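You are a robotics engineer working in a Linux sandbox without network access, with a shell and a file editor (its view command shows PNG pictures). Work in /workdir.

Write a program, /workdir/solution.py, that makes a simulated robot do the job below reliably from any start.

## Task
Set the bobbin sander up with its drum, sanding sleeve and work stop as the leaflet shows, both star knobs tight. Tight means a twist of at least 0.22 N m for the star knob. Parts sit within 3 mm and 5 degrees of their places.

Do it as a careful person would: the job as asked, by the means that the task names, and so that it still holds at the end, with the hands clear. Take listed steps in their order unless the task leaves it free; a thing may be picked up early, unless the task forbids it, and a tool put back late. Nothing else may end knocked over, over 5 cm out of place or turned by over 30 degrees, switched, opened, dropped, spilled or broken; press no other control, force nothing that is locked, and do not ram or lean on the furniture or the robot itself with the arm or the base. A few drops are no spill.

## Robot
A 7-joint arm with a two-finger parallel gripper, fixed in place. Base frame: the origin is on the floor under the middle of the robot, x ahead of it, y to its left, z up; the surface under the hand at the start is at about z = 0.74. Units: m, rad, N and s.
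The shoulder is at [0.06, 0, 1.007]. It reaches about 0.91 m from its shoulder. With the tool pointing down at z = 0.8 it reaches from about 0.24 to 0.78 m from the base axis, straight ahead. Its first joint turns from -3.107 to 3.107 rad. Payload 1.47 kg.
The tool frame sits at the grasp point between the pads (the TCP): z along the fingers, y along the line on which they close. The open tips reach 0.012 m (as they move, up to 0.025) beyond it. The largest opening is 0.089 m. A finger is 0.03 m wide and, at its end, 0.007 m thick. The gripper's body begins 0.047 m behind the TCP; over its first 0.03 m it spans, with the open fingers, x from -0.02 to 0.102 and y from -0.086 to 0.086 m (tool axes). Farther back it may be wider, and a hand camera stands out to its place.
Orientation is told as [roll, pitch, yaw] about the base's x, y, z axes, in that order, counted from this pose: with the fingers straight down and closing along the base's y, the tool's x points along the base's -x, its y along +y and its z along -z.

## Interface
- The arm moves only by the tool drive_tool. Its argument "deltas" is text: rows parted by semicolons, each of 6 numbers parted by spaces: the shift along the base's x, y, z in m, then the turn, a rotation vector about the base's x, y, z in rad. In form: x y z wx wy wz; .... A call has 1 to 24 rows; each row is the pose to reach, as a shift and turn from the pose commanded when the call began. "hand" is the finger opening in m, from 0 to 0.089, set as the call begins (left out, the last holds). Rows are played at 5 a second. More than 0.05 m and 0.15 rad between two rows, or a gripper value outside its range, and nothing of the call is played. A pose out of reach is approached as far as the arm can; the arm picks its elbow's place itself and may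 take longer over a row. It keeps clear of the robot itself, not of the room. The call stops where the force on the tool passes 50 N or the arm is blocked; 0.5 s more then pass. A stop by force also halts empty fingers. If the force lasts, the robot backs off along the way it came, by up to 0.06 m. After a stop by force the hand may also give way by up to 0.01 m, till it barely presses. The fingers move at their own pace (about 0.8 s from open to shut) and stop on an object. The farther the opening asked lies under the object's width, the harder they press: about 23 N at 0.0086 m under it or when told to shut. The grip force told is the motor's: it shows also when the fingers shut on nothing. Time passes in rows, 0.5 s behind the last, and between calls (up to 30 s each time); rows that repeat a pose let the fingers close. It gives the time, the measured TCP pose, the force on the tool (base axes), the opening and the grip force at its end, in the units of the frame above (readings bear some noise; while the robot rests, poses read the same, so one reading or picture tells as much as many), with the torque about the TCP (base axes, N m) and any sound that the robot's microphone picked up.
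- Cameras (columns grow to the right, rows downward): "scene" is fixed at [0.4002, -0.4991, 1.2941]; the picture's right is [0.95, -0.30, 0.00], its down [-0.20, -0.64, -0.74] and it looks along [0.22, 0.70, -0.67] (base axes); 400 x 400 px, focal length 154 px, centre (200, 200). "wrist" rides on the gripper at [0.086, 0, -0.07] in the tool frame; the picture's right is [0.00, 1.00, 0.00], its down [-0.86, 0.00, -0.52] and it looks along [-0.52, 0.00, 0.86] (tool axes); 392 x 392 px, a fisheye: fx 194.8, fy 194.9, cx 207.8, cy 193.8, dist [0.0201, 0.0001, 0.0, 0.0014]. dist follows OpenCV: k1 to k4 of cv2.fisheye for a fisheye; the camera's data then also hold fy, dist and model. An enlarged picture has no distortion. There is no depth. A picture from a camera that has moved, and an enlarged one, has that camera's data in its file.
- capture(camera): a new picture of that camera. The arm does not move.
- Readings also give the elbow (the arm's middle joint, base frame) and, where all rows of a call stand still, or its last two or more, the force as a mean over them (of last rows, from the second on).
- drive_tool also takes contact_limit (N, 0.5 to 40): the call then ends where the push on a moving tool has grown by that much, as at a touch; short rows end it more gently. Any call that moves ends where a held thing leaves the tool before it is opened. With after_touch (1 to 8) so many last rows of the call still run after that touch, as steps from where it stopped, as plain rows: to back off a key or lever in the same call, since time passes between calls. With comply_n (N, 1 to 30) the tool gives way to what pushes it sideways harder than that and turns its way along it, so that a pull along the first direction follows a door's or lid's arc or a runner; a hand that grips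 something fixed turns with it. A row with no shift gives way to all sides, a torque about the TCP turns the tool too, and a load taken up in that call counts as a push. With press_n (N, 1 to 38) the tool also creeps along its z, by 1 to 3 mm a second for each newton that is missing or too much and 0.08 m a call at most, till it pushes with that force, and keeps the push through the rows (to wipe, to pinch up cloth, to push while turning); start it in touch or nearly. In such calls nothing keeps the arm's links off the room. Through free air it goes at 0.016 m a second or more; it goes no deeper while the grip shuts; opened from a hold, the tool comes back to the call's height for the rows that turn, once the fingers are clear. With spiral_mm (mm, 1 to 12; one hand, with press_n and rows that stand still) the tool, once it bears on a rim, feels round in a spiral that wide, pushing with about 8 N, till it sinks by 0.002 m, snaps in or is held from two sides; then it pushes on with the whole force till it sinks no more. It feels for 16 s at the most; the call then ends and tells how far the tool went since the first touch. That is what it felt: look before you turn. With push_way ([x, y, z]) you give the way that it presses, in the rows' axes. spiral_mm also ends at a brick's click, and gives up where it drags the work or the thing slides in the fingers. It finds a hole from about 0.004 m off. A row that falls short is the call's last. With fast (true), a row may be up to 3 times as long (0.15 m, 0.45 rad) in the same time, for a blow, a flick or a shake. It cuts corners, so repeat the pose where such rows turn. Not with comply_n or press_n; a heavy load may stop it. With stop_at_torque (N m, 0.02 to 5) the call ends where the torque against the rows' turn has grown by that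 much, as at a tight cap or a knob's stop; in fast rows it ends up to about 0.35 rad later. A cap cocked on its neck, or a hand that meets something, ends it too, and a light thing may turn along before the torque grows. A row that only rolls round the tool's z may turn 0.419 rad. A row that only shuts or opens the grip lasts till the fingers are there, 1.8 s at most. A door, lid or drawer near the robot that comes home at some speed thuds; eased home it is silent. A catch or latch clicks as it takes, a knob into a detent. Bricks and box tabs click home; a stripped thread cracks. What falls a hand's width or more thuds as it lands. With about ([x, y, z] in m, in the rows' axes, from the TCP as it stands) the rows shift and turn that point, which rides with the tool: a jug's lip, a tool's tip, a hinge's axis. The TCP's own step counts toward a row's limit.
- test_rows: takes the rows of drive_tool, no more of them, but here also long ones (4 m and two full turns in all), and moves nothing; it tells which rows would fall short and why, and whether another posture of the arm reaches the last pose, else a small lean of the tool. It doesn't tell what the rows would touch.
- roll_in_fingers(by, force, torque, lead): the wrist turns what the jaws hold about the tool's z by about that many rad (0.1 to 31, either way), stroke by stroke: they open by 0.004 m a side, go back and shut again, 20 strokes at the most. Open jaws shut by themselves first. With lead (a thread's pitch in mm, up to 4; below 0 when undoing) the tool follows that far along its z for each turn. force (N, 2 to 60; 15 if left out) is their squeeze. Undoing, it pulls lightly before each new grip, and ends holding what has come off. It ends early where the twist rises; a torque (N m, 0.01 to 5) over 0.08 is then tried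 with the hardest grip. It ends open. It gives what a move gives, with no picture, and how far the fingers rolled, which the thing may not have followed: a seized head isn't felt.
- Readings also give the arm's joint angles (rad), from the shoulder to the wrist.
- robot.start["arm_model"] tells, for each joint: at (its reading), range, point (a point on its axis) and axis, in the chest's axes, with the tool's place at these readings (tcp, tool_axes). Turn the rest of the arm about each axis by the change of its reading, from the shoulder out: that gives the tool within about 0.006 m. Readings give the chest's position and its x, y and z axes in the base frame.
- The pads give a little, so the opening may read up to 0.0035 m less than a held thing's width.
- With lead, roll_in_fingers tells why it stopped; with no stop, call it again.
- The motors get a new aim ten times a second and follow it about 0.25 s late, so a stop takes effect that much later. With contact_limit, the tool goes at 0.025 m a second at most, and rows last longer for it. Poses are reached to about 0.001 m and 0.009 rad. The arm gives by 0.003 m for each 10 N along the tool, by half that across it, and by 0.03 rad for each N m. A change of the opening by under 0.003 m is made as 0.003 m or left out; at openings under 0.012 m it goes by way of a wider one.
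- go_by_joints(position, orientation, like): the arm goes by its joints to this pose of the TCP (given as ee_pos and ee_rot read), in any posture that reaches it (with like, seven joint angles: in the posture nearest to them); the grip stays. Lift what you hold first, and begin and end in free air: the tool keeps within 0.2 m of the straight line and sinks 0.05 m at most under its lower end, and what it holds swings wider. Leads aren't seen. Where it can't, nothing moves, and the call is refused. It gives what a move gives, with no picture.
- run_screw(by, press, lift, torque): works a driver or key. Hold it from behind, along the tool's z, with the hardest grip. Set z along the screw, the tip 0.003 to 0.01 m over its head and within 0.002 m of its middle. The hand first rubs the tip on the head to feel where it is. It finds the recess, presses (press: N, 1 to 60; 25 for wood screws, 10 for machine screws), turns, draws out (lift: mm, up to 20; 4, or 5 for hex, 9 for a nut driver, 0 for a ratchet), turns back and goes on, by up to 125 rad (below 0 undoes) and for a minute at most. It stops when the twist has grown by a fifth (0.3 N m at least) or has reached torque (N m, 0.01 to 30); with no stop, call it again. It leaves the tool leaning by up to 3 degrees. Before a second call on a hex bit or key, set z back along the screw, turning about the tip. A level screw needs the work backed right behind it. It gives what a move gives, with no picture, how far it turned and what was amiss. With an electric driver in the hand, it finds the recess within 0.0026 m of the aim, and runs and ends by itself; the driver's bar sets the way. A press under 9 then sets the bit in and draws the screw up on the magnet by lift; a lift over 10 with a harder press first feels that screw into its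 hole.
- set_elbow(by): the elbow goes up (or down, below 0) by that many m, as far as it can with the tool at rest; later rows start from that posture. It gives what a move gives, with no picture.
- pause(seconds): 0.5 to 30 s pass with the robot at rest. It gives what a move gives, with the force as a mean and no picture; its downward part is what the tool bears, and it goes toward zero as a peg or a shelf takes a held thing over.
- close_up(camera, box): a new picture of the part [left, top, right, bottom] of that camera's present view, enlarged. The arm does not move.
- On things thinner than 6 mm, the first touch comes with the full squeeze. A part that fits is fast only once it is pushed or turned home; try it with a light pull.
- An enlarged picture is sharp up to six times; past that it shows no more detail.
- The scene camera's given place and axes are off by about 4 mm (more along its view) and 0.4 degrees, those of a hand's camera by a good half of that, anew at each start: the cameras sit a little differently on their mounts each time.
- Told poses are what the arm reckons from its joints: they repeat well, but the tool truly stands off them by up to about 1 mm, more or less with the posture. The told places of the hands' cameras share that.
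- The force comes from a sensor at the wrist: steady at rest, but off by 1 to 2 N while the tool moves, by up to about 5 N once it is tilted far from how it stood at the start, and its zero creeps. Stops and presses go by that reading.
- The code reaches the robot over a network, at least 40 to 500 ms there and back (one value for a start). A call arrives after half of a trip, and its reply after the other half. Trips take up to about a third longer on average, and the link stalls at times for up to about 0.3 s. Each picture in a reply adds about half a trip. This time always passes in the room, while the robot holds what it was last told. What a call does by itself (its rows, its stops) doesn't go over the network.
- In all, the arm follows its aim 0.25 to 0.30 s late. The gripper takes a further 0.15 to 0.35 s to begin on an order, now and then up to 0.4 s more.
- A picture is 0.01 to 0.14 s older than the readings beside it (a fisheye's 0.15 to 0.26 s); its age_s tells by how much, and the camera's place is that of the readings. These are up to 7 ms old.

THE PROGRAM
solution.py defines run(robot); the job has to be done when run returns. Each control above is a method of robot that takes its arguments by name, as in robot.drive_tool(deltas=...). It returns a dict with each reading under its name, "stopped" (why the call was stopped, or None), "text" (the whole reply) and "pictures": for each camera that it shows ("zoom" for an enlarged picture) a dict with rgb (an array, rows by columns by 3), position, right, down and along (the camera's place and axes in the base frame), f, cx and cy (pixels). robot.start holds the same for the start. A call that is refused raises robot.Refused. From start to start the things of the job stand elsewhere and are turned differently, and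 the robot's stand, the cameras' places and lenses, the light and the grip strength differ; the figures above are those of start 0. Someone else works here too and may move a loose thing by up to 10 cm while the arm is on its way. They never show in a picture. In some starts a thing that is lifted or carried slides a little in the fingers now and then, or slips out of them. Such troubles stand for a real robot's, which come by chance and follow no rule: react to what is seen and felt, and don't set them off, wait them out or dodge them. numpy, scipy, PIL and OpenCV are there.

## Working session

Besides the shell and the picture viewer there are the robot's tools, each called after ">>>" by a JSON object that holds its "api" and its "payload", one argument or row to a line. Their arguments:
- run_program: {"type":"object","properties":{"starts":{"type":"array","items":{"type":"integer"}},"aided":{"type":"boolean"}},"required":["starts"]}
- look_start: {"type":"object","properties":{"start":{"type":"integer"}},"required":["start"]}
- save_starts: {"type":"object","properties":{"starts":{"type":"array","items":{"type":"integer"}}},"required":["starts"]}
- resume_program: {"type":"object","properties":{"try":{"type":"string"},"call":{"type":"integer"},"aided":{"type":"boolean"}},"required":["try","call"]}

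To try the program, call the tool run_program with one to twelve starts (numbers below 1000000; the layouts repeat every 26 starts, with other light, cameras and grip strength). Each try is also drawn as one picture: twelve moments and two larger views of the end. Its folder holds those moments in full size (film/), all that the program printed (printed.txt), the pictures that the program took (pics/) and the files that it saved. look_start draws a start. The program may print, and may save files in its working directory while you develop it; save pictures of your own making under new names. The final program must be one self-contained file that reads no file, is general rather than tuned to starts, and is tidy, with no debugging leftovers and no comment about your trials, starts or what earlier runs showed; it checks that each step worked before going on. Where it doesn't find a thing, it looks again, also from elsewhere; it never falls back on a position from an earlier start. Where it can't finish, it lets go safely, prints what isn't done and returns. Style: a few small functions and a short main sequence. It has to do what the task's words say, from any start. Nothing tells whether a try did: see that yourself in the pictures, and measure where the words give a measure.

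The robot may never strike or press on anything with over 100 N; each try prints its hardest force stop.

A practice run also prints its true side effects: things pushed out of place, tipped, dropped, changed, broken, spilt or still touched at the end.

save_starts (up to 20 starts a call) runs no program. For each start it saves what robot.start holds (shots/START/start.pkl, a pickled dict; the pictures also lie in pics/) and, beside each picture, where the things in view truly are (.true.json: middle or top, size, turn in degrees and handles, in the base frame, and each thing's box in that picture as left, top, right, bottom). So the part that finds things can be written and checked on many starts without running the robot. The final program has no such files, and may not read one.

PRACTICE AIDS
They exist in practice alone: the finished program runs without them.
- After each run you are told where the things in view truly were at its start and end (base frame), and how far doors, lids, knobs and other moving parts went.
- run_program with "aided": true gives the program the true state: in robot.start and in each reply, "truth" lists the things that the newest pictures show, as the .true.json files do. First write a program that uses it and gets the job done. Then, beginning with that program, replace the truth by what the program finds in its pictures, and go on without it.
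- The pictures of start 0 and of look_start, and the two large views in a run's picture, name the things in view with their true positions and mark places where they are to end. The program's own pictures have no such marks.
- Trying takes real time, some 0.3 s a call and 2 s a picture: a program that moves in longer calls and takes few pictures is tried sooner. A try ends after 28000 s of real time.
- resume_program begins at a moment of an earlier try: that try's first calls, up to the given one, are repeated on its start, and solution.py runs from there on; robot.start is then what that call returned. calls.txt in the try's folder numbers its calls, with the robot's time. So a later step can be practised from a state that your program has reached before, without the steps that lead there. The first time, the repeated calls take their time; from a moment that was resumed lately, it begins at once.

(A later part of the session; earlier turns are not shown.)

```bash
cd /workdir; grep -v -E '^\s+#|spot' runs/068_start121/log.txt | cut -c1-195 | sed -n 1,34p
```

```text
S [0.4552 0.4719 0.766 ] 45.14969407386532 errors [ 0.1  1.7  2.6 -0.7  1.7 -0.4  0.1  0.7  3.1  4.1  0.9 -0.5  2.7] board [0.2045 0.5407]
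STEP lower washer
    hold washer 0.0 [ 0.4896  1.2707  0.7826 -0.0489  0.7     0.    ] (0.068,) 0.364
    close washer @46 [0.2064 0.4696 0.765 ] q=0.96 tilt=[-0. -0.] | true [0.207, 0.47, 0.765] tilt 0 yaw -38.0 err=[-0.6 -0.4  0. ]
    hold washer 0.0 [ 0.4886  1.2689  0.7841 -0.0471  0.7001  0.0001] (0.068,) 0.365
    between washer @51 [0.2062 0.4695 0.765 ] q=0.87 tilt=[0. 0.] | true [0.207, 0.47, 0.765] tilt 0 yaw -38.0 err=[-0.8 -0.5  0. ]
    DROP lower washer at [0.4546 0.4738 0.8768] of 17 18
TROUBLE the lower washer was let go in practice
    NOTE drum washer [0.456, 0.471, 0.848] tilt 23
    NOTE drum washer [0.456, 0.471, 0.848] tilt 23
    check washer @68 [0.4562 0.4715 0.7522] q=0.16 tilt=[-0.  0.] off=[ 0.6 -0.5 -0.2] rot=[-0.  0.  0.] | true [0.456, 0.471, 0.848] tilt 23 yaw -64.0 err=[  0.2   0.5 -95.8]
    colour 0.34
    guess washer @69 [0.4359 0.4542 0.769 ] q=0.22 tilt=[-0. -0.] | true [0.456, 0.471, 0.848] tilt 23 yaw -64.0 err=[-20.1 -16.8 -79. ]
    check washer @73 [0.4561 0.4716 0.752 ] q=0.07 tilt=[-0.  0.] off=[ 0.6 -0.2 -0.6] rot=[-0.  0.  0.] | true [0.456, 0.471, 0.848] tilt 23 yaw -64.0 err=[  0.1   0.6 -96. ]
    colour 0.37
    guess washer @74 [0.4512 0.4089 0.769 ] q=0.17 tilt=[-0. -0.] | true [0.456, 0.471, 0.848] tilt 23 yaw -64.0 err=[ -4.8 -62.1 -79. ]
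    hold washer 0.0 [0.5263 1.429  0.7802 0.1418 0.6999 0.0001] (0.068,) 0.327
    close washer @80 [0.1368 0.5233 0.765 ] q=0.95 tilt=[-0.  0.] | true [0.138, 0.524, 0.765] tilt 0 yaw -38.0 err=[-1.2 -0.7  0. ]
    hold washer 0.0 [ 0.5256  1.4252  0.7841 -0.0288  0.7     0.0002] (0.068,) 0.329
    between washer @88 [0.1368 0.5232 0.765 ] q=0.87 tilt=[-0.  0.] | true [0.138, 0.524, 0.765] tilt 0 yaw -38.0 err=[-1.2 -0.8  0. ]
    held washer @96 [0.456  0.4717 0.8892] q=0.83 tilt=[-0.1 -0.4] off=[ 0.2 -0.5 -0.2] rot=[ 0.  -0.5  0. ] | true [0.457, 0.471, 0.889] tilt 0 yaw -73.0 err=[-1.   0.7  0.2]
    line_up 0.9 0.01 [-0.094  -0.5845  0.133 ]
    held washer @101 [0.455  0.4713 0.8782] q=0.85 tilt=[-0.2 -0.6] off=[ 0.1 -0.1  0.1] rot=[ 0.1 -0.3  0. ] | true [0.456, 0.471, 0.878] tilt 0 yaw -73.0 err=[-1.   0.3  0.2]
    line_up 0.3 0.011 [-0.0167 -0.8585  0.0535]
    left 79.6 try 0 [-0.1, -0.7, -0.3]
    left -0.5 try 0 [-0.2, -1.3, 0.3]
    lowered washer @106 [0.4551 0.4708 0.7716] q=0.00 tilt=[-0.1  0.1] | true [0.456, 0.471, 0.772] tilt 2 yaw -72.0 err=[-0.9 -0.2 -0.4]
    check washer @113 [0.454  0.4707 0.7555] q=0.79 tilt=[-0. -0.] off=[-1.5 -0.   2.4] rot=[-0.  -0.1 -0. ] | true [0.456, 0.471, 0.753] tilt 0 yaw -54.0 err=[-2.  -0.3  2.5]
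    colour 1.0
S [0.4552 0.4719 0.766 ] 45.14969407386532 errors [ 0.1  1.7  2.6 -0.7  1.7 -0.4  0.1  0.7  3.1  4.1  0.9 -0.5  2.7] board [0.2039 0.5399]
STEP throat ring
    hold throat ring 0.0 [ 0.5885  1.3435  0.7922  0.0528  0.7999 -0.    ] (0.034,) 0.277
    close throat ring @119 [0.2306 0.5735 0.766 ] q=0.94 tilt=[0. 0.] | true [0.232, 0.574, 0.766] tilt 0 yaw -38.0 err=[-1.4 -0.5  0. ]
    hold throat ring 0.0 [ 0.5885  1.3436  0.7929  0.0521  0.7999 -0.0008] (0.034,) 0.278
```

```bash
cd /workdir; ls; ls dev; ls runs | tail -30; wc -l dev/[a-gz]_*.py
```

```text
__pycache__
dev
pics
runs
shots
solution.py
start0
a_core.py
b_sander.py
base0.py
build.sh
c_parts.py
d_bench.py
dbg.py
e_moves.py
ends.py
ex1.py
ex10.py
ex11.py
ex12.py
ex13.py
ex14.py
ex15.py
ex16.py
ex17.py
ex2.py
ex3.py
ex4.py
ex5.py
ex6.py
ex7.py
ex8.py
ex9.py
expo.py
f_take.py
g_fit.py
lay.py
lg
lint.py
meas1.py
params.txt
pics.py
show.py
sm
syn.py
tl.py
tools.py
z_main.py
066_start106
066_start107
066_start108
066_start109
066_start56
066_start67
067_start100
067_start106
067_start110
067_start111
067_start112
067_start113
067_start114
067_start115
067_start116
067_start117
067_start118
067_start119
068_start111
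068_start114
068_start120
068_start121
068_start122
068_start123
068_start124
068_start125
068_start126
068_start127
068_start128
068_start129
  365 dev/a_core.py
  152 dev/b_sander.py
  145 dev/c_parts.py
  283 dev/d_bench.py
   96 dev/e_moves.py
  347 dev/f_take.py
  264 dev/g_fit.py
   19 dev/z_main.py
 1671 total
```

```bash
cd /workdir; cat dev/f_take.py
```

```text
# ---------------------------------------------------------------- looking round

def lookout(sander, side):
    """A pose from which the camera overlooks the bench to one side of the sander."""
    return arm_pose(0.46, bearing(apply(sander, (0, side, 0))), 1.06, lean=0.45)


def over(bench, pose):
    """The pose from which the hand goes down to this one; its fingers are free to open and shut there."""
    heights = np.maximum(widened(bench.relief(bench.fitted), 0.008), FREE_HEIGHT)
    return within_reach(raised(pose, max(0.04, 0.005 - headroom(heights, apply(pose, hand_points(0, OPEN / 2, OPEN))))))


def overhead(bench, spot):
    """A pose from which the camera looks straight down on a spot."""
    poses = [over(bench, hand_pose(spot, bearing(spot) + facing, 0.6)) for facing in np.linspace(-2.4, 2.4, 9)]
    best = Room(bench.relief(bench.fitted)).best([(0, pose, hand_points(OPEN)) for pose in poses])
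    return best[1] if best else raised(poses[4], 0.1)


def survey(arm):
    """Finds the sander, calibrates the arm and its camera on it, and takes stock of the bench."""
    for angle in (0.35, 0.9, -0.2, 0.6, 0.1):
        arm.go_home(angle)
        views = [arm.look()]
        table = table_colour(arm.wide)
        sander = spot_sander(arm.wide, table)
        if sander is None:
            continue
        above = sander[:3, 3] + 0.19 * UP
        poses = [hand_pose(above, bearing(above) + facing, lean)
                 for facing, lean in ((0, 0.7), (1, 0), (2, 0), (0, 0), (-2, 0), (-1, 0))]
        for pose in poses + [lookout(sander, side) for side in (-0.3, 0.0, 0.27)]:
            arm.move(within_reach(pose))
            views.append(arm.look())
        fit = calibrate(views, table)
        if fit:
            arm.errors, sander = fit
            bench = Bench(table, sander, views[-3:])
            for index in (-2, -3, -1):
                bench.update(views[index], bench.spot(views[index])[0])
            return bench
    raise Trouble("the sander is not seen clearly")


def close_look(arm, bench, part, pose):
    """A resting part's pose from an enlarged picture, and how well it fits. It lies level on the nearest surface
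    under it, unless the picture clearly shows it to lean."""
    view = arm.zoom(apply(pose, 1.15 * part.points))
    pose, quality = settle(view, part, pose)
    if part is KNOB and quality < 0.6:
        other, sure = likeliest(view, colour_map(view, bench.table, part.colour), part, bench.supports(part))
        pose = other if sure else pose
    gaps = apply(pose, part.points)[:, 2].min() - heights_at(bench.ground(part), apply(pose, part.bulk))
    height = pose[2, 3] - min(gaps, key=abs)
    resting, doubt = along_sight(view, pose, [height])[0], resting_doubt(part, pose, 0.002)
    views = (view, unshaded(view)) if part is WASHER else (view,)
    level, quality = max((refine(one, part, resting, doubt) for one in views), key=lambda fit: fit[1])
    if quality < (0.45 if part is KNOB else 0.83):
        tilted = pose
        for _ in range(2):
            tilted, better = leaning((arm.wide, view), part, tilted, (0, 0.01, 0.02))
        sunk = max(0, TABLE_Z - apply(tilted, part.points)[:, 2].min())
        if better > max(0.7, quality + 0.15) and sunk < 0.008:
            return along_sight(view, tilted, [tilted[2, 3] + sunk])[0], better
    return along_sight(view, level, [height])[0], quality


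def take_stock(arm, bench):
    """Takes in what the last look shows, and gives that. While a part is missing, all that may be it is enlarged."""
    seen, guessed = bench.spot(arm.wide)
    bench.update(arm.wide, seen)
    for part, pose in guessed:
        if len(bench.known(part)) < bench.left(part):
            pose, quality = close_look(arm, bench, part, pose)
            D("guess", part, pose, quality)  #D
            if quality > 0.7:
                seen.append(Thing(part, pose))
                bench.update(arm.wide, seen)
    return seen


def search_fall(arm, bench, part, spot):
    """Looks for a flat part where it fell, by its outline alone; a leaning washer mirrors other colours."""
    travel(arm, bench, overhead(bench, np.r_[spot[:2], TABLE_Z]))
    pose, quality = close_look(arm, bench, part, by_outline(arm.look(), part, bench.ground(part), spot))
    D("fall", part, pose, quality)  #D
    if quality > 0.6:
        bench.loose.append(Thing(part, pose))


def find(arm, bench, part):
    """The nearest loose part of this kind, or one that has fallen onto the sander and is in the way there. If none
    is known, the arm looks round for one."""
    for side in (-0.3, 0.27, 0.0, -0.55, 0.5):
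        if not bench.known(part):
            travel(arm, bench, lookout(bench.sander, side))
            arm.look()
            take_stock(arm, bench)
    for fallen, spot in arm.falls[::-1]:
        if fallen is part and part in (WASHER, RING) and not bench.known(part):
            search_fall(arm, bench, part, spot)
    if not bench.known(part):
        raise Trouble(f"no {part.name} is seen")
    return min(bench.known(part), key=lambda one: distance(one.pose, arm.pose) - on_plate(one.pose[:3, 3]))


# ---------------------------------------------------------------- taking a part

# The width between the pads and the opening asked for the grip (the sleeve has to stay round); then, the best first:
# the openings for the approach, the points to grip in the part's frame, how far the pads' lowest corner goes under
# them, and the leans of the hand.
Handling = namedtuple("Handling", "width shut openings points depths leans")
HANDLING = {
    WASHER: Handling(0.054, 0.043, (0.068, 0.061), [(0, 0, 0)], (0.008, 0.002), (0.7, 0.9, 0.35, 0)),
    RING: Handling(0.0175, 0.0065, (0.034, 0.026), [(0, 0.0375, 0), (0, -0.0375, 0)], (0.002,), (0.8, 0.9, 0.35, 0)),
    DRUM: Handling(0.048, 0.039, (0.07, 0.056), [(0, 0, 0.031)], (0.015,), (0, 0.35, 0.7, 0.9)),
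    SLEEVE: Handling(0.054, 0.05, (0.074, 0.062), [(0, 0, 0.031)], (0.015,), (0, 0.35, 0.7, 0.9)),
    KNOB: Handling(0.035, 0.024, (0.056, 0.045), [(0, 0, 0.006)], (0.008,), (0, 0.35, 0.7, 0.9)),
    STOP: Handling(0.038, 0.027, (0.058, 0.045), [(x, 0, 0) for x in (0, -0.025, -0.055, 0.03, 0.055)],
                   (0.007, -0.001), (0.7, 0.35, 0.9, 0)),
}
# More holds for toppled parts, each by its lean and by where the point to grip then lies in tool axes.
RIGHTING = {KNOB: ((1.1, (0, 0, 0.018)), (1.5, (0, 0, 0.016)), (-0.6, (0, 0, 0.019)), (-2.2, (-0.013, 0, 0.02))),
            DRUM: ((0.9, (0, 0, 0.0155)), (-0.7, (0, 0, 0.0155)), (1.5, (0.031, 0, 0.01)))}
RIGHTING[SLEEVE] = RIGHTING[DRUM]
Grip = namedtuple("Grip", "hand part opening")


def pad_point(width, lean, depth):
    """The point in tool axes that lies midway across the pads, `depth` above their lowest corner."""
    sine = abs(np.sin(lean))
    run = min(0.016, depth / (2 * sine + 1e-9))
    return np.array([np.sign(lean) * (run - 0.016), 0, tip_reach(width) - (depth - run * sine) / np.cos(lean)])


def remoteness(points):
    """How far these points lie outside the belt round the arm in which the hand can take things in any way."""
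    return np.maximum(np.abs(radius_of(points) - 0.54) - 0.12, 0)


def holds(part, spot):
    """The ways to hold a part at this spot, as (cost, the hand's pose in the part's frame). A work stop that lies
    crosswise and far off is only reached with the hand rolled."""
    way = HANDLING[part]
    rolls = (0, 0.15, -0.15, 0.3, -0.3, 0.45, -0.45) if part is STOP and remoteness(spot) > 0.05 else (0,)
    for point, depth, lean, roll in product(way.points, way.depths, way.leans, rolls):
        hand = hand_pose((0, 0, 0), 0, lean, roll)
        hand[:3, 3] = point + 0.022 * abs(roll) * UP - apply(hand, pad_point(way.width, lean, depth))
        yield 0.7 * way.leans.index(lean) + 3 * way.depths.index(depth) + 20 * abs(point[0]) + 8 * abs(roll), hand
    for lean, between in RIGHTING.get(part, ()):
        hand = hand_pose((0, 0, 0), 0, lean)
        yield 2 + abs(lean), shifted(hand, way.points[0] - apply(hand, between))


def yaws(period):
    return [frame(turn=yaw * UP) for yaw in np.arange(0, 2 * np.pi - 0.01, period or np.pi / 18)]


def on_edge(thing):
    """Whether this is the work stop lying on its narrow side."""
    return thing.part is STOP and abs(thing.pose[2, 2]) < 0.8


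def choose_hold(bench, thing, step):
    """The best grip for taking a thing, or None; if possible one in which it can be fitted without a regrip."""
    if on_edge(thing):
        return None
    part, pose = thing
    way = HANDLING[part]
    room = Room(bench.relief(bench.others(thing)), apply(pose, part.points)[:, 2].min())
    at_sander = step.room(bench, bench.others(thing))
    period = part.period if abs(pose[2, 2]) > 0.8 else 0
    if not period and abs(pose[2, 2]) < 0.99:
        pose = pose @ frame(turn=np.arctan2(pose[2, 1], pose[2, 0]) * UP)
    ends = [pose, pose @ frame(turn=(np.pi, 0, 0))] if part in (DRUM, SLEEVE) else [pose]
    sides = [end @ yaw for end in ends for yaw in yaws(period)]
    sides = [side for side in sides if abs(side[2, 1]) < min(abs(other[2, 1]) for other in sides) + 0.12]
    choices = []
    for cost, hold in holds(part, pose[:3, 3]):
        fitting = step.release(bench, at_sander, hold)
        cost += min(fitting[0], 3) if fitting else 6
        for side, opening in product(sides, way.openings):
            grip = Grip(side @ hold, side, opening)
            tried = sum(np.abs(grip.hand - hand).max() < 0.25 and distance(grip.hand, hand) < 0.01
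                        for hand in bench.failed_grips)
            total = cost + 1.5 * way.openings.index(opening) + 3 * tried
            choices.append((total, grip.hand, hand_points(way.width, opening), grip))
    best = room.best(choices)
    L("    hold", part.name, *([round(best[0], 2), arm_terms(best[1]), best[3][2:], round(reach_margin(best[1]), 3)] if best else ["NONE"]))  #D
    return best and best[3]


def vantage(bench, thing, step):
    """A pose from which a loose part is seen well; if possible, the one over its grip. A knob is seen from straight
    above, since at a slant it looks the same whether it stands or lies."""
    grip = thing.part is not KNOB and choose_hold(bench, thing, step)
    return over(bench, grip.hand) if grip and arm_terms(grip.hand)[4] > -0.3 else overhead(bench, thing.pose[:3, 3])


def approach(arm, bench, step):
    """Brings the open hand over a loose part and measures where the part lies."""
    part = step.part
    for _ in range(6):
        thing = find(arm, bench, part)
        travel(arm, bench, vantage(bench, thing, step))
        arm.look()
        seen = [new for new in take_stock(arm, bench) if new.part is part and distance(new.pose, thing.pose) < 0.035]
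        pose, quality = close_look(arm, bench, part, (seen[0] if seen else thing).pose)
        D("close" if seen else "unseen", part, pose, quality)  #D
        if quality > (0.45 if seen else 0.55):
            return Thing(part, pose)
        bench.forget(thing)
    raise Trouble(f"the {part.name} is not seen clearly")


def choose_drag(bench, thing):
    """The pose in which the shut fingers touch a part's top, and a short way that leads it to a better spot or tips
    it onto its face."""
    points, plate = apply(thing.pose, thing.part.bulk), bench.sander[2, 3]
    clearance = bench.clearance(bench.others(thing), plate if points[:, 2].min() > plate - 0.002 else TABLE_Z)

    def merit(way):
        gaps = np.minimum(lookup(clearance, cells(points + np.outer((0.5, 1), way)[:, None])), 0.03)
        return 2 * gaps.mean() - 0.5 * np.mean(gaps < 0.002) - remoteness(thing.pose[:3, 3] + way)

    top = np.r_[apply(thing.pose, HANDLING[thing.part].points[0])[:2], points[:, 2].max()]
    ways, touches = circle(0.03, count=24), ((0, 0), (0.7, 0), (0.95, 0), (0, 0.3))
    if on_edge(thing):
        ways, touches = np.outer((0.03, -0.03), thing.pose[:3, 2] * (1, 1, 0)), ((0.7, 0.25), (0.95, 0.25))
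    room, way, choices = Room(bench.relief(bench.others(thing))), max(ways, key=merit), []
    for facing, (lean, ahead) in product(np.arange(24) * np.pi / 12, touches):
        hand = hand_pose((0, 0, 0), facing, lean)
        hand[:3, 3] = top + ahead * way + 0.003 * UP - apply(hand, pad_point(0, lean, 0))
        choices.append((lean + 4 * ahead + room.strain(shifted(hand, way), hand_points(0)), hand, hand_points(0)))
    best = room.best(choices)
    if best is None:
        raise Trouble(f"the hand cannot get at the {thing.part.name}")
    return raised(best[1], -0.003), way


def drag_clear(arm, bench, thing):
    """Presses the shut fingers on a part that cannot be gripped as it lies, and draws it clear."""
    touch, way = choose_drag(bench, thing)
    L("    drag", arm_terms(touch), way)  #D
    travel(arm, bench, over(bench, touch))
    arm.set_fingers(0)
    arm.follow([raised(touch, 0.013), raised(touch, -0.005)], step=0.01, contact_limit=4)
    if distance(arm.pose, touch) > 0.015:
        raise Trouble(f"the fingers touched something over the {thing.part.name}")
    arm.move(shifted(arm.pose, way), step=0.003, press_n=6, push_way=[0, 0, -1])
    arm.move(raised(arm.pose, 0.02))


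def straddle(arm, bench, part, grip):
    """Lowers the open fingers round a part, and measures from there where it lies."""
    above = over(bench, grip.hand)
    if distance(arm.pose, above) > 0.01 or np.linalg.norm(turn_between(arm.pose, above)) > 0.1:
        travel(arm, bench, above)
    arm.set_fingers(grip.opening)
    arm.follow([within_reach(raised(grip.hand, 0.04)), grip.hand], contact_limit=4)
    if distance(arm.pose, grip.hand) > 0.003:
        raise Trouble(f"the fingers touched something beside the {part.name}")
    arm.look()
    pose, quality = close_look(arm, bench, part, grip.part)
    D("between", part, pose, quality)  #D
    if quality < 0.45:
        raise Trouble(f"the {part.name} is not seen between the fingers")
    return Thing(part, pose)


def reach_for(arm, bench, step):
    """Centres the open fingers on a loose part, anew if it lies otherwise than it seemed to; gives the grip. A part
    that can't be got at is drawn clear instead."""
    thing = approach(arm, bench, step)
    bench.failed_grips = [hand for hand in bench.failed_grips if distance(hand, thing.pose) < 0.07]
    while len(bench.failed_grips) < 3:
        bench.forget(thing)
        bench.loose.append(thing)
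        grip = choose_hold(bench, thing, step)
        if grip is None:
            break
        bench.failed_grips.append(grip.hand)
        thing = straddle(arm, bench, step.part, grip)
        turn, shift = (thing.pose - grip.part)[:3, 2:].T
        if np.linalg.norm(shift * (1, 1, 0.5)) < 0.005 and np.linalg.norm(turn) < (0.4 if step.part is KNOB else 0.15):
            arm.move(shifted(grip.hand, shift * (1, 1, 0)), contact_limit=4)
            return grip
    bench.failed_grips.clear()
    drag_clear(arm, bench, thing)
    raise Trouble(f"the {step.part.name} had to be drawn clear")


def take(arm, bench, step):
    """Grips and lifts a loose part."""
    part, way = step.part, HANDLING[step.part]
    grip = reach_for(arm, bench, step)
    arm.set_fingers(way.shut)
    if not max(way.shut + 0.0015, way.width - 0.005) < arm.width < way.width + 0.007:
        arm.set_fingers(grip.opening)
        raise Trouble(f"the fingers did not close on the {part.name}")
    bench.failed_grips.clear()
    bench.forget(Thing(part, grip.part))
    arm.load, arm.hold = part, inverse(grip.part) @ grip.hand
    if arm.move(within_reach(raised(arm.pose, 0.014)), step=0.007):
        raise Trouble(f"the {part.name} was not lifted")


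def release(arm):
    """Opens the fingers just enough to let go."""
    arm.set_fingers(min(arm.width + 0.009, OPEN))


def leads_on(bench, step, rest, hold):
    """Whether a part that is set down in this pose stands, or else can be taken in another hold."""
    if rest[2, 2] > 0.8:
        return True
    grip = choose_hold(bench, Thing(step.part, rest), step)
    return grip and np.linalg.norm(turn_between(inverse(grip.part) @ grip.hand, hold)) > 0.3


def set_down(arm, bench, step):
    """Stands the held part on a free spot where the hand can take it in any way; if the hold does not allow that,
    the part is laid on its side."""
    part, things = step.part, bench.loose + bench.fitted
    merit = (np.minimum(lookup(bench.clearance(things), cells(SPOTS)), 0.11) - remoteness(SPOTS)
             - 0.25 * np.abs(radius_of(SPOTS) - 0.5) - 0.1 * np.linalg.norm(SPOTS - arm.position, axis=1))
    room, choices = Room(bench.relief(things)), []
    for yaw, tilt in product(yaws(0), {KNOB: (0, 0.17, 0.57, -1.6), STOP: (0,)}.get(part, part.tilts)):
        rest = yaw @ frame(turn=(0, tilt, 0))
        rest[:3, 3] = SPOTS[merit.argmax()] - apply(rest, part.points)[:, 2].min() * UP
        hand = raised(rest @ arm.hold, 0.004)
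        strain = room.strain(hand, hand_points(arm.width)) + 2 * (swing_margin(hand) < 0)
        choices.append((40 * abs(tilt) + strain, rest))
    rests = [rest for cost, rest in sorted(choices, key=lambda choice: choice[0]) if cost < np.inf]
    if not rests:
        raise Trouble(f"there is no room to set the {part.name} down")
    rest = next((rest for rest in rests if leads_on(bench, step, rest, arm.hold)), rests[0])
    travel(arm, bench, raised(rest @ arm.hold, 0.016))
    L("    setdown", arm_terms(rest @ arm.hold), rest[2, 2], rest[:3, 3]); T(arm)  #D
    arm.move(raised(rest @ arm.hold, -0.008), step=0.003, contact_limit=2)
    T(arm)  #D
    release(arm)
    T(arm)  #D
    bench.loose.append(Thing(part, rest))
```

```bash
cd /workdir; cat dev/g_fit.py dev/z_main.py
```

```text
# ---------------------------------------------------------------- fitting a part

TWIST = 0.4
THREAD_PITCH = 1.25

# The middle of a seat, how far over it the part is seen, and the part's axis.
Sighting = namedtuple("Sighting", "centre height axis")


class Step:
    """A step of the leaflet: a part goes down over the post with this `tip` to its `seat`, both in the sander's
    frame. The fingers let go of it `drop` above the seat."""

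    def __init__(self, name, part, seat, tip, drop):
        self.name, self.part, self.seat, self.drop = name, part, frame(seat), drop
        self.entry = tip[2] + part.half[2] - seat[2]

    def room(self, bench, things):
        """The room that these things leave the hand at the seat; it works close to those on the same axis."""
        seat = bench.sander @ self.seat
        return Room(bench.relief([thing for thing in things if np.linalg.norm((thing.pose - seat)[:2, 3]) > 0.05]))

    def release(self, bench, room, hold):
        """The best (cost, hand's pose, points, part's seat in the sander's frame, drop) for letting go from this
        hold. The wrist of a leaning hand may flip on the way, which shortens its reach."""
        lean, roll = arm_terms(hold)[4:]
        hidden = self.part is STOP and hold[0, 3] > 0.015
        if abs(roll) > 0.01 or lean < -0.01 or (self.part is KNOB and lean > 0.01) or hidden:
            return None
        points = hand_points(HANDLING[self.part].width + 0.008)
        choices = []
        for yaw in yaws(np.pi if self.part is STOP else np.pi / 9):
            hand = bench.sander @ self.seat @ yaw @ hold
            if reach_margin(raised(hand, self.entry + 0.008)) > 0.004 and swing_margin(hand) > 0:
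                risk = 1.5 * (lean > 0.5 and reach_margin(raised(hand, self.entry + CARRY_GAP), flipped=True) < 0.004)
                choices += [(risk + 100 * (drop - self.drop), raised(hand, drop + 0.003), points, self.seat @ yaw, drop)
                            for drop in ((self.drop, 0.07) if self.part is WASHER else (self.drop,))]
        return room.best(choices)


STEPS = (
    Step("lower washer", WASHER, (0, 0, -0.013), SPINDLE_TIP, 0.02),
    Step("throat ring", RING, (0, 0, -0.004), SPINDLE_TIP, 0.008),
    Step("rubber drum", DRUM, (0, 0, 0.035), SPINDLE_TIP, 0.0),
    Step("sanding sleeve", SLEEVE, (0, 0, 0.035), SPINDLE_TIP, 0.0),
    Step("upper washer", WASHER, (0, 0, 0.083), SPINDLE_TIP, 0.006),
    Step("spindle's star knob", KNOB, (0, 0, 0.0995), SPINDLE_TIP, 0.008),
    Step("work stop", STOP, (0, STUD_TIP[1], 0.011), STUD_TIP, 0.0),
    Step("stud's star knob", KNOB, (*STUD_TIP[:2], 0.0355), STUD_TIP, 0.008),
)


def squeezed(part, width):
    """The look of a part between the pads: the drum and the sleeve give in the grip."""
    if part not in (DRUM, SLEEVE):
        return part
    share = min(1, (width + 0.0003) / (2 * part.half[1]))
    scale = np.array([1 + (1 - share) / 3, share, 1])
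    return Part(part.name, part.count, part.colour, [piece * scale for piece in part.pieces],
                [rims * scale for rims in part.bores])


def measure_hold(arm):
    """Brings the hold up to date from the newest look and an enlarged picture; the part may have slid."""
    part = squeezed(arm.load, arm.width)
    expected = arm.pose @ inverse(arm.hold)
    doubt = np.array([0.002, 0.002, 0.002, 0.02, 0.02, 0.03 if arm.load.period else 1e-4])
    pads = arm.pose @ frame((0, 0, tip_reach(arm.width) - 0.01))
    slides = grid(np.linspace(-0.012, 0.012, 13), np.linspace(-0.012, 0.012, 13), np.linspace(-0.3, 0.3, 13))
    slid = best_match(arm.wide, part, np.array([pads @ frame((x, 0, z), (0, turn, 0)) @ inverse(pads) @ expected
                                                for x, z, turn in slides]))
    guesses = [refine(arm.wide, part, guess, doubt)[0] for guess in (expected, slid)]
    view = arm.zoom(np.concatenate([apply(guess, part.points) for guess in guesses]))
    (pose, quality), other = (refine(view, part, guess, doubt) for guess in guesses)
    if other[1] > quality + 0.05:
        pose, quality = other
    if quality < 0.6:
        guesses = along_sight(view, pose, pose[2, 3] + np.linspace(-0.008, 0.008, 5))
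        pose, quality = max((refine(view, part, guess, doubt) for guess in guesses), key=lambda fit: fit[1])
    D("held", arm.load, pose, quality, expected)  #D
    if quality < 0.5:
        raise Trouble(f"the {part.name} is not seen in the fingers")
    arm.hold = inverse(pose) @ arm.pose


def line_up(arm, bench, seat, height):
    """Steers the held part to `height` over its seat; gives the hand's pose with the part seated."""
    for _ in range(4):
        sander = sander_in(arm.look(), bench.sander)
        measure_hold(arm)
        seated = sander @ seat @ arm.hold
        miss = np.linalg.norm((arm.pose @ inverse(arm.hold) - sander @ seat)[:2, 3])
        turn = np.linalg.norm(turn_between(arm.pose, seated))
        L("    line_up", round(miss * 1000, 2), round(turn, 3), (sander - bench.sander)[:3, 3] * 1000)  #D
        if miss < 0.0007 and turn < 0.02:
            break
        arm.move(raised(seated, height), contact_limit=4)
    return seated


def lower(arm, goal):
    """Lowers the hand by feel to a pose. Where the part catches on an edge, it tries again a little to each side.
    Tells whether it got down."""
    pattern = np.r_[[(0, 0, 0)], circle(0.001, count=6)[[0, 3, 1, 4, 2, 5]], circle(0.002, count=9)]
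    tries = 0
    while tries < len(pattern):
        aim, before = shifted(goal, pattern[tries]), arm.position[2]
        if tries:
            arm.follow([raised(arm.pose, 0.002), raised(aim, before + 0.002 - aim[2, 3])])
        arm.move(aim, step=0.01, contact_limit=4)
        L("    left", round(1000 * (arm.position[2] - goal[2, 3]), 1), "try", tries, arm.reading["wrist_force"])  #D
        if arm.position[2] < goal[2, 3] + 0.004:
            return True
        goal, tries = (aim, 0) if arm.position[2] < before - 0.004 else (goal, tries + 1)
    return False


def put_on(arm, bench, step):
    """Carries the held part to the sander, lowers it over its post and lets go."""
    room = step.room(bench, bench.loose + bench.fitted)
    choice = step.release(bench, room, arm.hold)
    if choice is None:
        raise Trouble(f"the {step.name} needs another hold")
    seat, drop = choice[3:]
    hover = step.entry + 0.008
    travel(arm, bench, within_reach(raised(bench.sander @ seat @ arm.hold, step.entry + CARRY_GAP)))
    for _ in range(2):
        seated = line_up(arm, bench, seat, hover)
        if headroom(room.heights, arm_points(raised(seated, drop + 0.006), hand_points(arm.width))) < 0:
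            raise Trouble(f"the {step.name} has slid too far in the fingers")
        if step.part is RING and lower(arm, raised(seated, 0.018)):
            seated = line_up(arm, bench, seat, 0.018)
            seated = shifted(seated, globals().get("ERR", (0, 0, 0)))  #D
        if lower(arm, raised(seated, drop - 0.001)):
            D("lowered", step.part, arm.pose @ inverse(arm.hold), 0, look=arm)  #D
            return release(arm)
        arm.move(raised(seated, hover), step=0.01)
    raise Trouble(f"the {step.name} does not go on")


def seen_at(view, table, step, seat):
    """What an enlarged picture of its seat shows of a step's part; None if it is not there."""
    part = SUNK_RING if step.part is RING else step.part
    doubt = np.array([0.001, 0.001, 0.003, 0.005, 0.005, 0.1 if part.period else 1e-4])
    guesses = [seat] if part is not KNOB else [raised(seat, z) @ frame(turn=yaw * UP)
                                               for z in (0, step.drop) for yaw in (-0.39, -0.13, 0.13, 0.39)]
    pose, quality = max((refine(view, part, guess, doubt) for guess in guesses), key=lambda fit: fit[1])
    points, normals = contour(view, Part(part.name, 1, part.colour, part.pieces, []), pose)
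    colour = lookup(colour_map(view, table, part.colour), view.project(apply(pose, points)) - 8 * normals).mean()
    D("check", step.part, pose, quality, seat); L("    colour", round(colour, 2))  #D
    tilted, better = leaning([view], RING, seat) if step.part is RING else (pose, 0)
    L("    tilted", tilted[:3, 3] - seat[:3, 3], np.degrees(tilted[:2, 2]), better) if better else 0  #D
    unlike = max(quality, better) < (0.52 if step.part in (RING, STOP) else 0.3) or quality + colour < 1.1
    if unlike or colour < 0.3 or np.linalg.norm(((tilted if better > quality else pose) - seat)[:2, 3]) > 0.005:
        return None
    askew = better > quality + 0.03 and tilted[2, 2] < np.cos(0.07)
    return Sighting(seat[:3, 3], (tilted if askew else pose)[2, 3] - seat[2, 3], tilted[:3, 2])


def inspect(arm, bench, step):
    """Looks at a step's place from above, and from another side if its part does not show."""
    centre = apply(bench.sander, step.seat[:3, 3])
    for facing in bearing(centre) + np.array([0, 0.6]):
        travel(arm, bench, within_reach(hand_pose((*centre[:2], bench.sander[2, 3] + 0.165), facing)))
        seat = sander_in(arm.look(), bench.sander) @ step.seat
        view = arm.zoom(apply(seat, np.r_[step.part.points, 1.5 * step.part.points]))
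        sighting = seen_at(view, bench.table, step, seat)
        if sighting:
            return sighting
        take_stock(arm, bench)


def press_home(arm, bench, step, sighting):
    """Presses the higher side of the ring down into its recess with the shut fingers, best leaning along the rim."""
    side = np.arctan2(-sighting.axis[1], -sighting.axis[0])
    outward = np.array([np.cos(side), np.sin(side), 0])
    spot = sighting.centre + 0.037 * outward + (step.part.half[2] + 0.003) * UP
    room, choices = Room(bench.relief(bench.fitted), spot[2]), []
    for turn in np.arange(24) * np.pi / 12:
        hand = hand_pose((0, 0, 0), side + turn, 0.8)
        hand[:3, 3] = spot - apply(hand, pad_point(0, 0.8, 0))
        strain = room.strain(shifted(hand, 0.02 * outward + 0.13 * UP), hand_points(0))
        choices.append((4 * abs(np.cos(turn)) + strain, hand, hand_points(0)))
    best = room.best(choices)
    if best is None:
        raise Trouble(f"the hand cannot get at the {step.name}")
    on_it = shifted(best[1], 0.005 * outward + 0.009 * UP)
    travel(arm, bench, raised(on_it, 0.12))
    arm.set_fingers(0)
    arm.follow([on_it, raised(best[1], -0.006)], step=0.01, contact_limit=8)
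    arm.follow([on_it, raised(on_it, 0.09)])


def tighten(arm, bench, step, sighting):
    """Screws a knob down in half turns, till the twist has twice risen to TWIST."""
    centre, height, _ = sighting
    angle = bearing(centre)
    first = np.pi / 2
    if step.seat[1, 3]:
        spindle = bench.sander[:2, 3] - centre[:2]
        first = np.clip(wrap(np.arctan2(spindle[1], spindle[0]) - angle) + np.pi + 0.8, first, 2.9)
    travel(arm, bench, hand_pose(centre + 0.07 * UP, angle + first))
    arm.set_fingers(0.054)
    grip = hand_pose(centre + (height + 0.023) * UP, angle + first)
    arm.move(grip, step=0.01, contact_limit=4)
    if distance(arm.pose, grip) > 0.004:
        raise Trouble(f"the fingers touched something beside the {step.name}")
    for _ in range(24):
        stops = 0
        while "torque asked" in (arm.call("roll_in_fingers", by=np.pi, torque=TWIST, lead=THREAD_PITCH) or ""):
            stops += 1
            if stops == 2:
                L("    strokes", _)  #D
                return
        height = max(0, height - THREAD_PITCH / 2000)
        arm.follow([hand_pose(centre + (height + 0.023) * UP, angle + facing)
                    for facing in np.linspace(arm_terms(arm.pose)[3], first, 4)], hand=0.054)
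    raise Trouble(f"the {step.name} does not get tight")


def carry_out(arm, bench, step, afresh):
    """One attempt at a step. After a mishap it first looks whether the part has got onto its post."""
    sighting = None if afresh else inspect(arm, bench, step)
    if not sighting:
        take(arm, bench, step)
        put_on(arm, bench, step)
        sighting = inspect(arm, bench, step)
    if sighting and step.part in (RING, KNOB):
        (press_home if step.part is RING else tighten)(arm, bench, step, sighting)
        sighting = inspect(arm, bench, step)
    if not sighting or sighting.height > 0.005:
        raise Trouble(f"the {step.name} is not on its seat")


def let_go(arm, bench, step):
    """Frees the hand after a mishap: a part that it still holds is stood on the table."""
    try:
        if arm.load:
            set_down(arm, bench, step)
    except MISHAPS as trouble:
        print(f"Setting down was cut short, as {trouble}.")
        if arm.load:
            arm.load = None
            arm.move(raised(arm.pose, -0.2), step=0.005, contact_limit=3)
            release(arm)


def fit(arm, bench, step):
    """Does a step of the leaflet, with fresh attempts after mishaps."""
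    for attempt in range(20):
        try:
            carry_out(arm, bench, step, attempt == 0)
            bench.fitted.append(Thing(step.part, bench.sander @ step.seat))
            bench.forget(bench.fitted[-1])
            return
        except MISHAPS as trouble:
            print(f"Trying again, as {trouble}.")
            L("TROUBLE", trouble); T(arm)  #D
            let_go(arm, bench, step)
    raise Trouble(f"the {step.name} could not be fitted")




# ---------------------------------------------------------------- the job

def run(robot):
    robot = Spy(robot)  #D
    arm, remaining = Arm(robot), list(STEPS)
    try:
        bench = survey(arm)
        keep(arm, bench)  #D
        while remaining:
            L("STEP", remaining[0].name)  #D
            fit(arm, bench, remaining[0])
            remaining.pop(0)
        print("The sander is set up.")
    except MISHAPS as trouble:
        print(f"Stopped, as {trouble}. Not done:", ", ".join(step.name for step in remaining))
    with suppress(Trouble):
        arm.move(within_reach(raised(arm.pose, max(0, 1.02 - arm.position[2]))))
```

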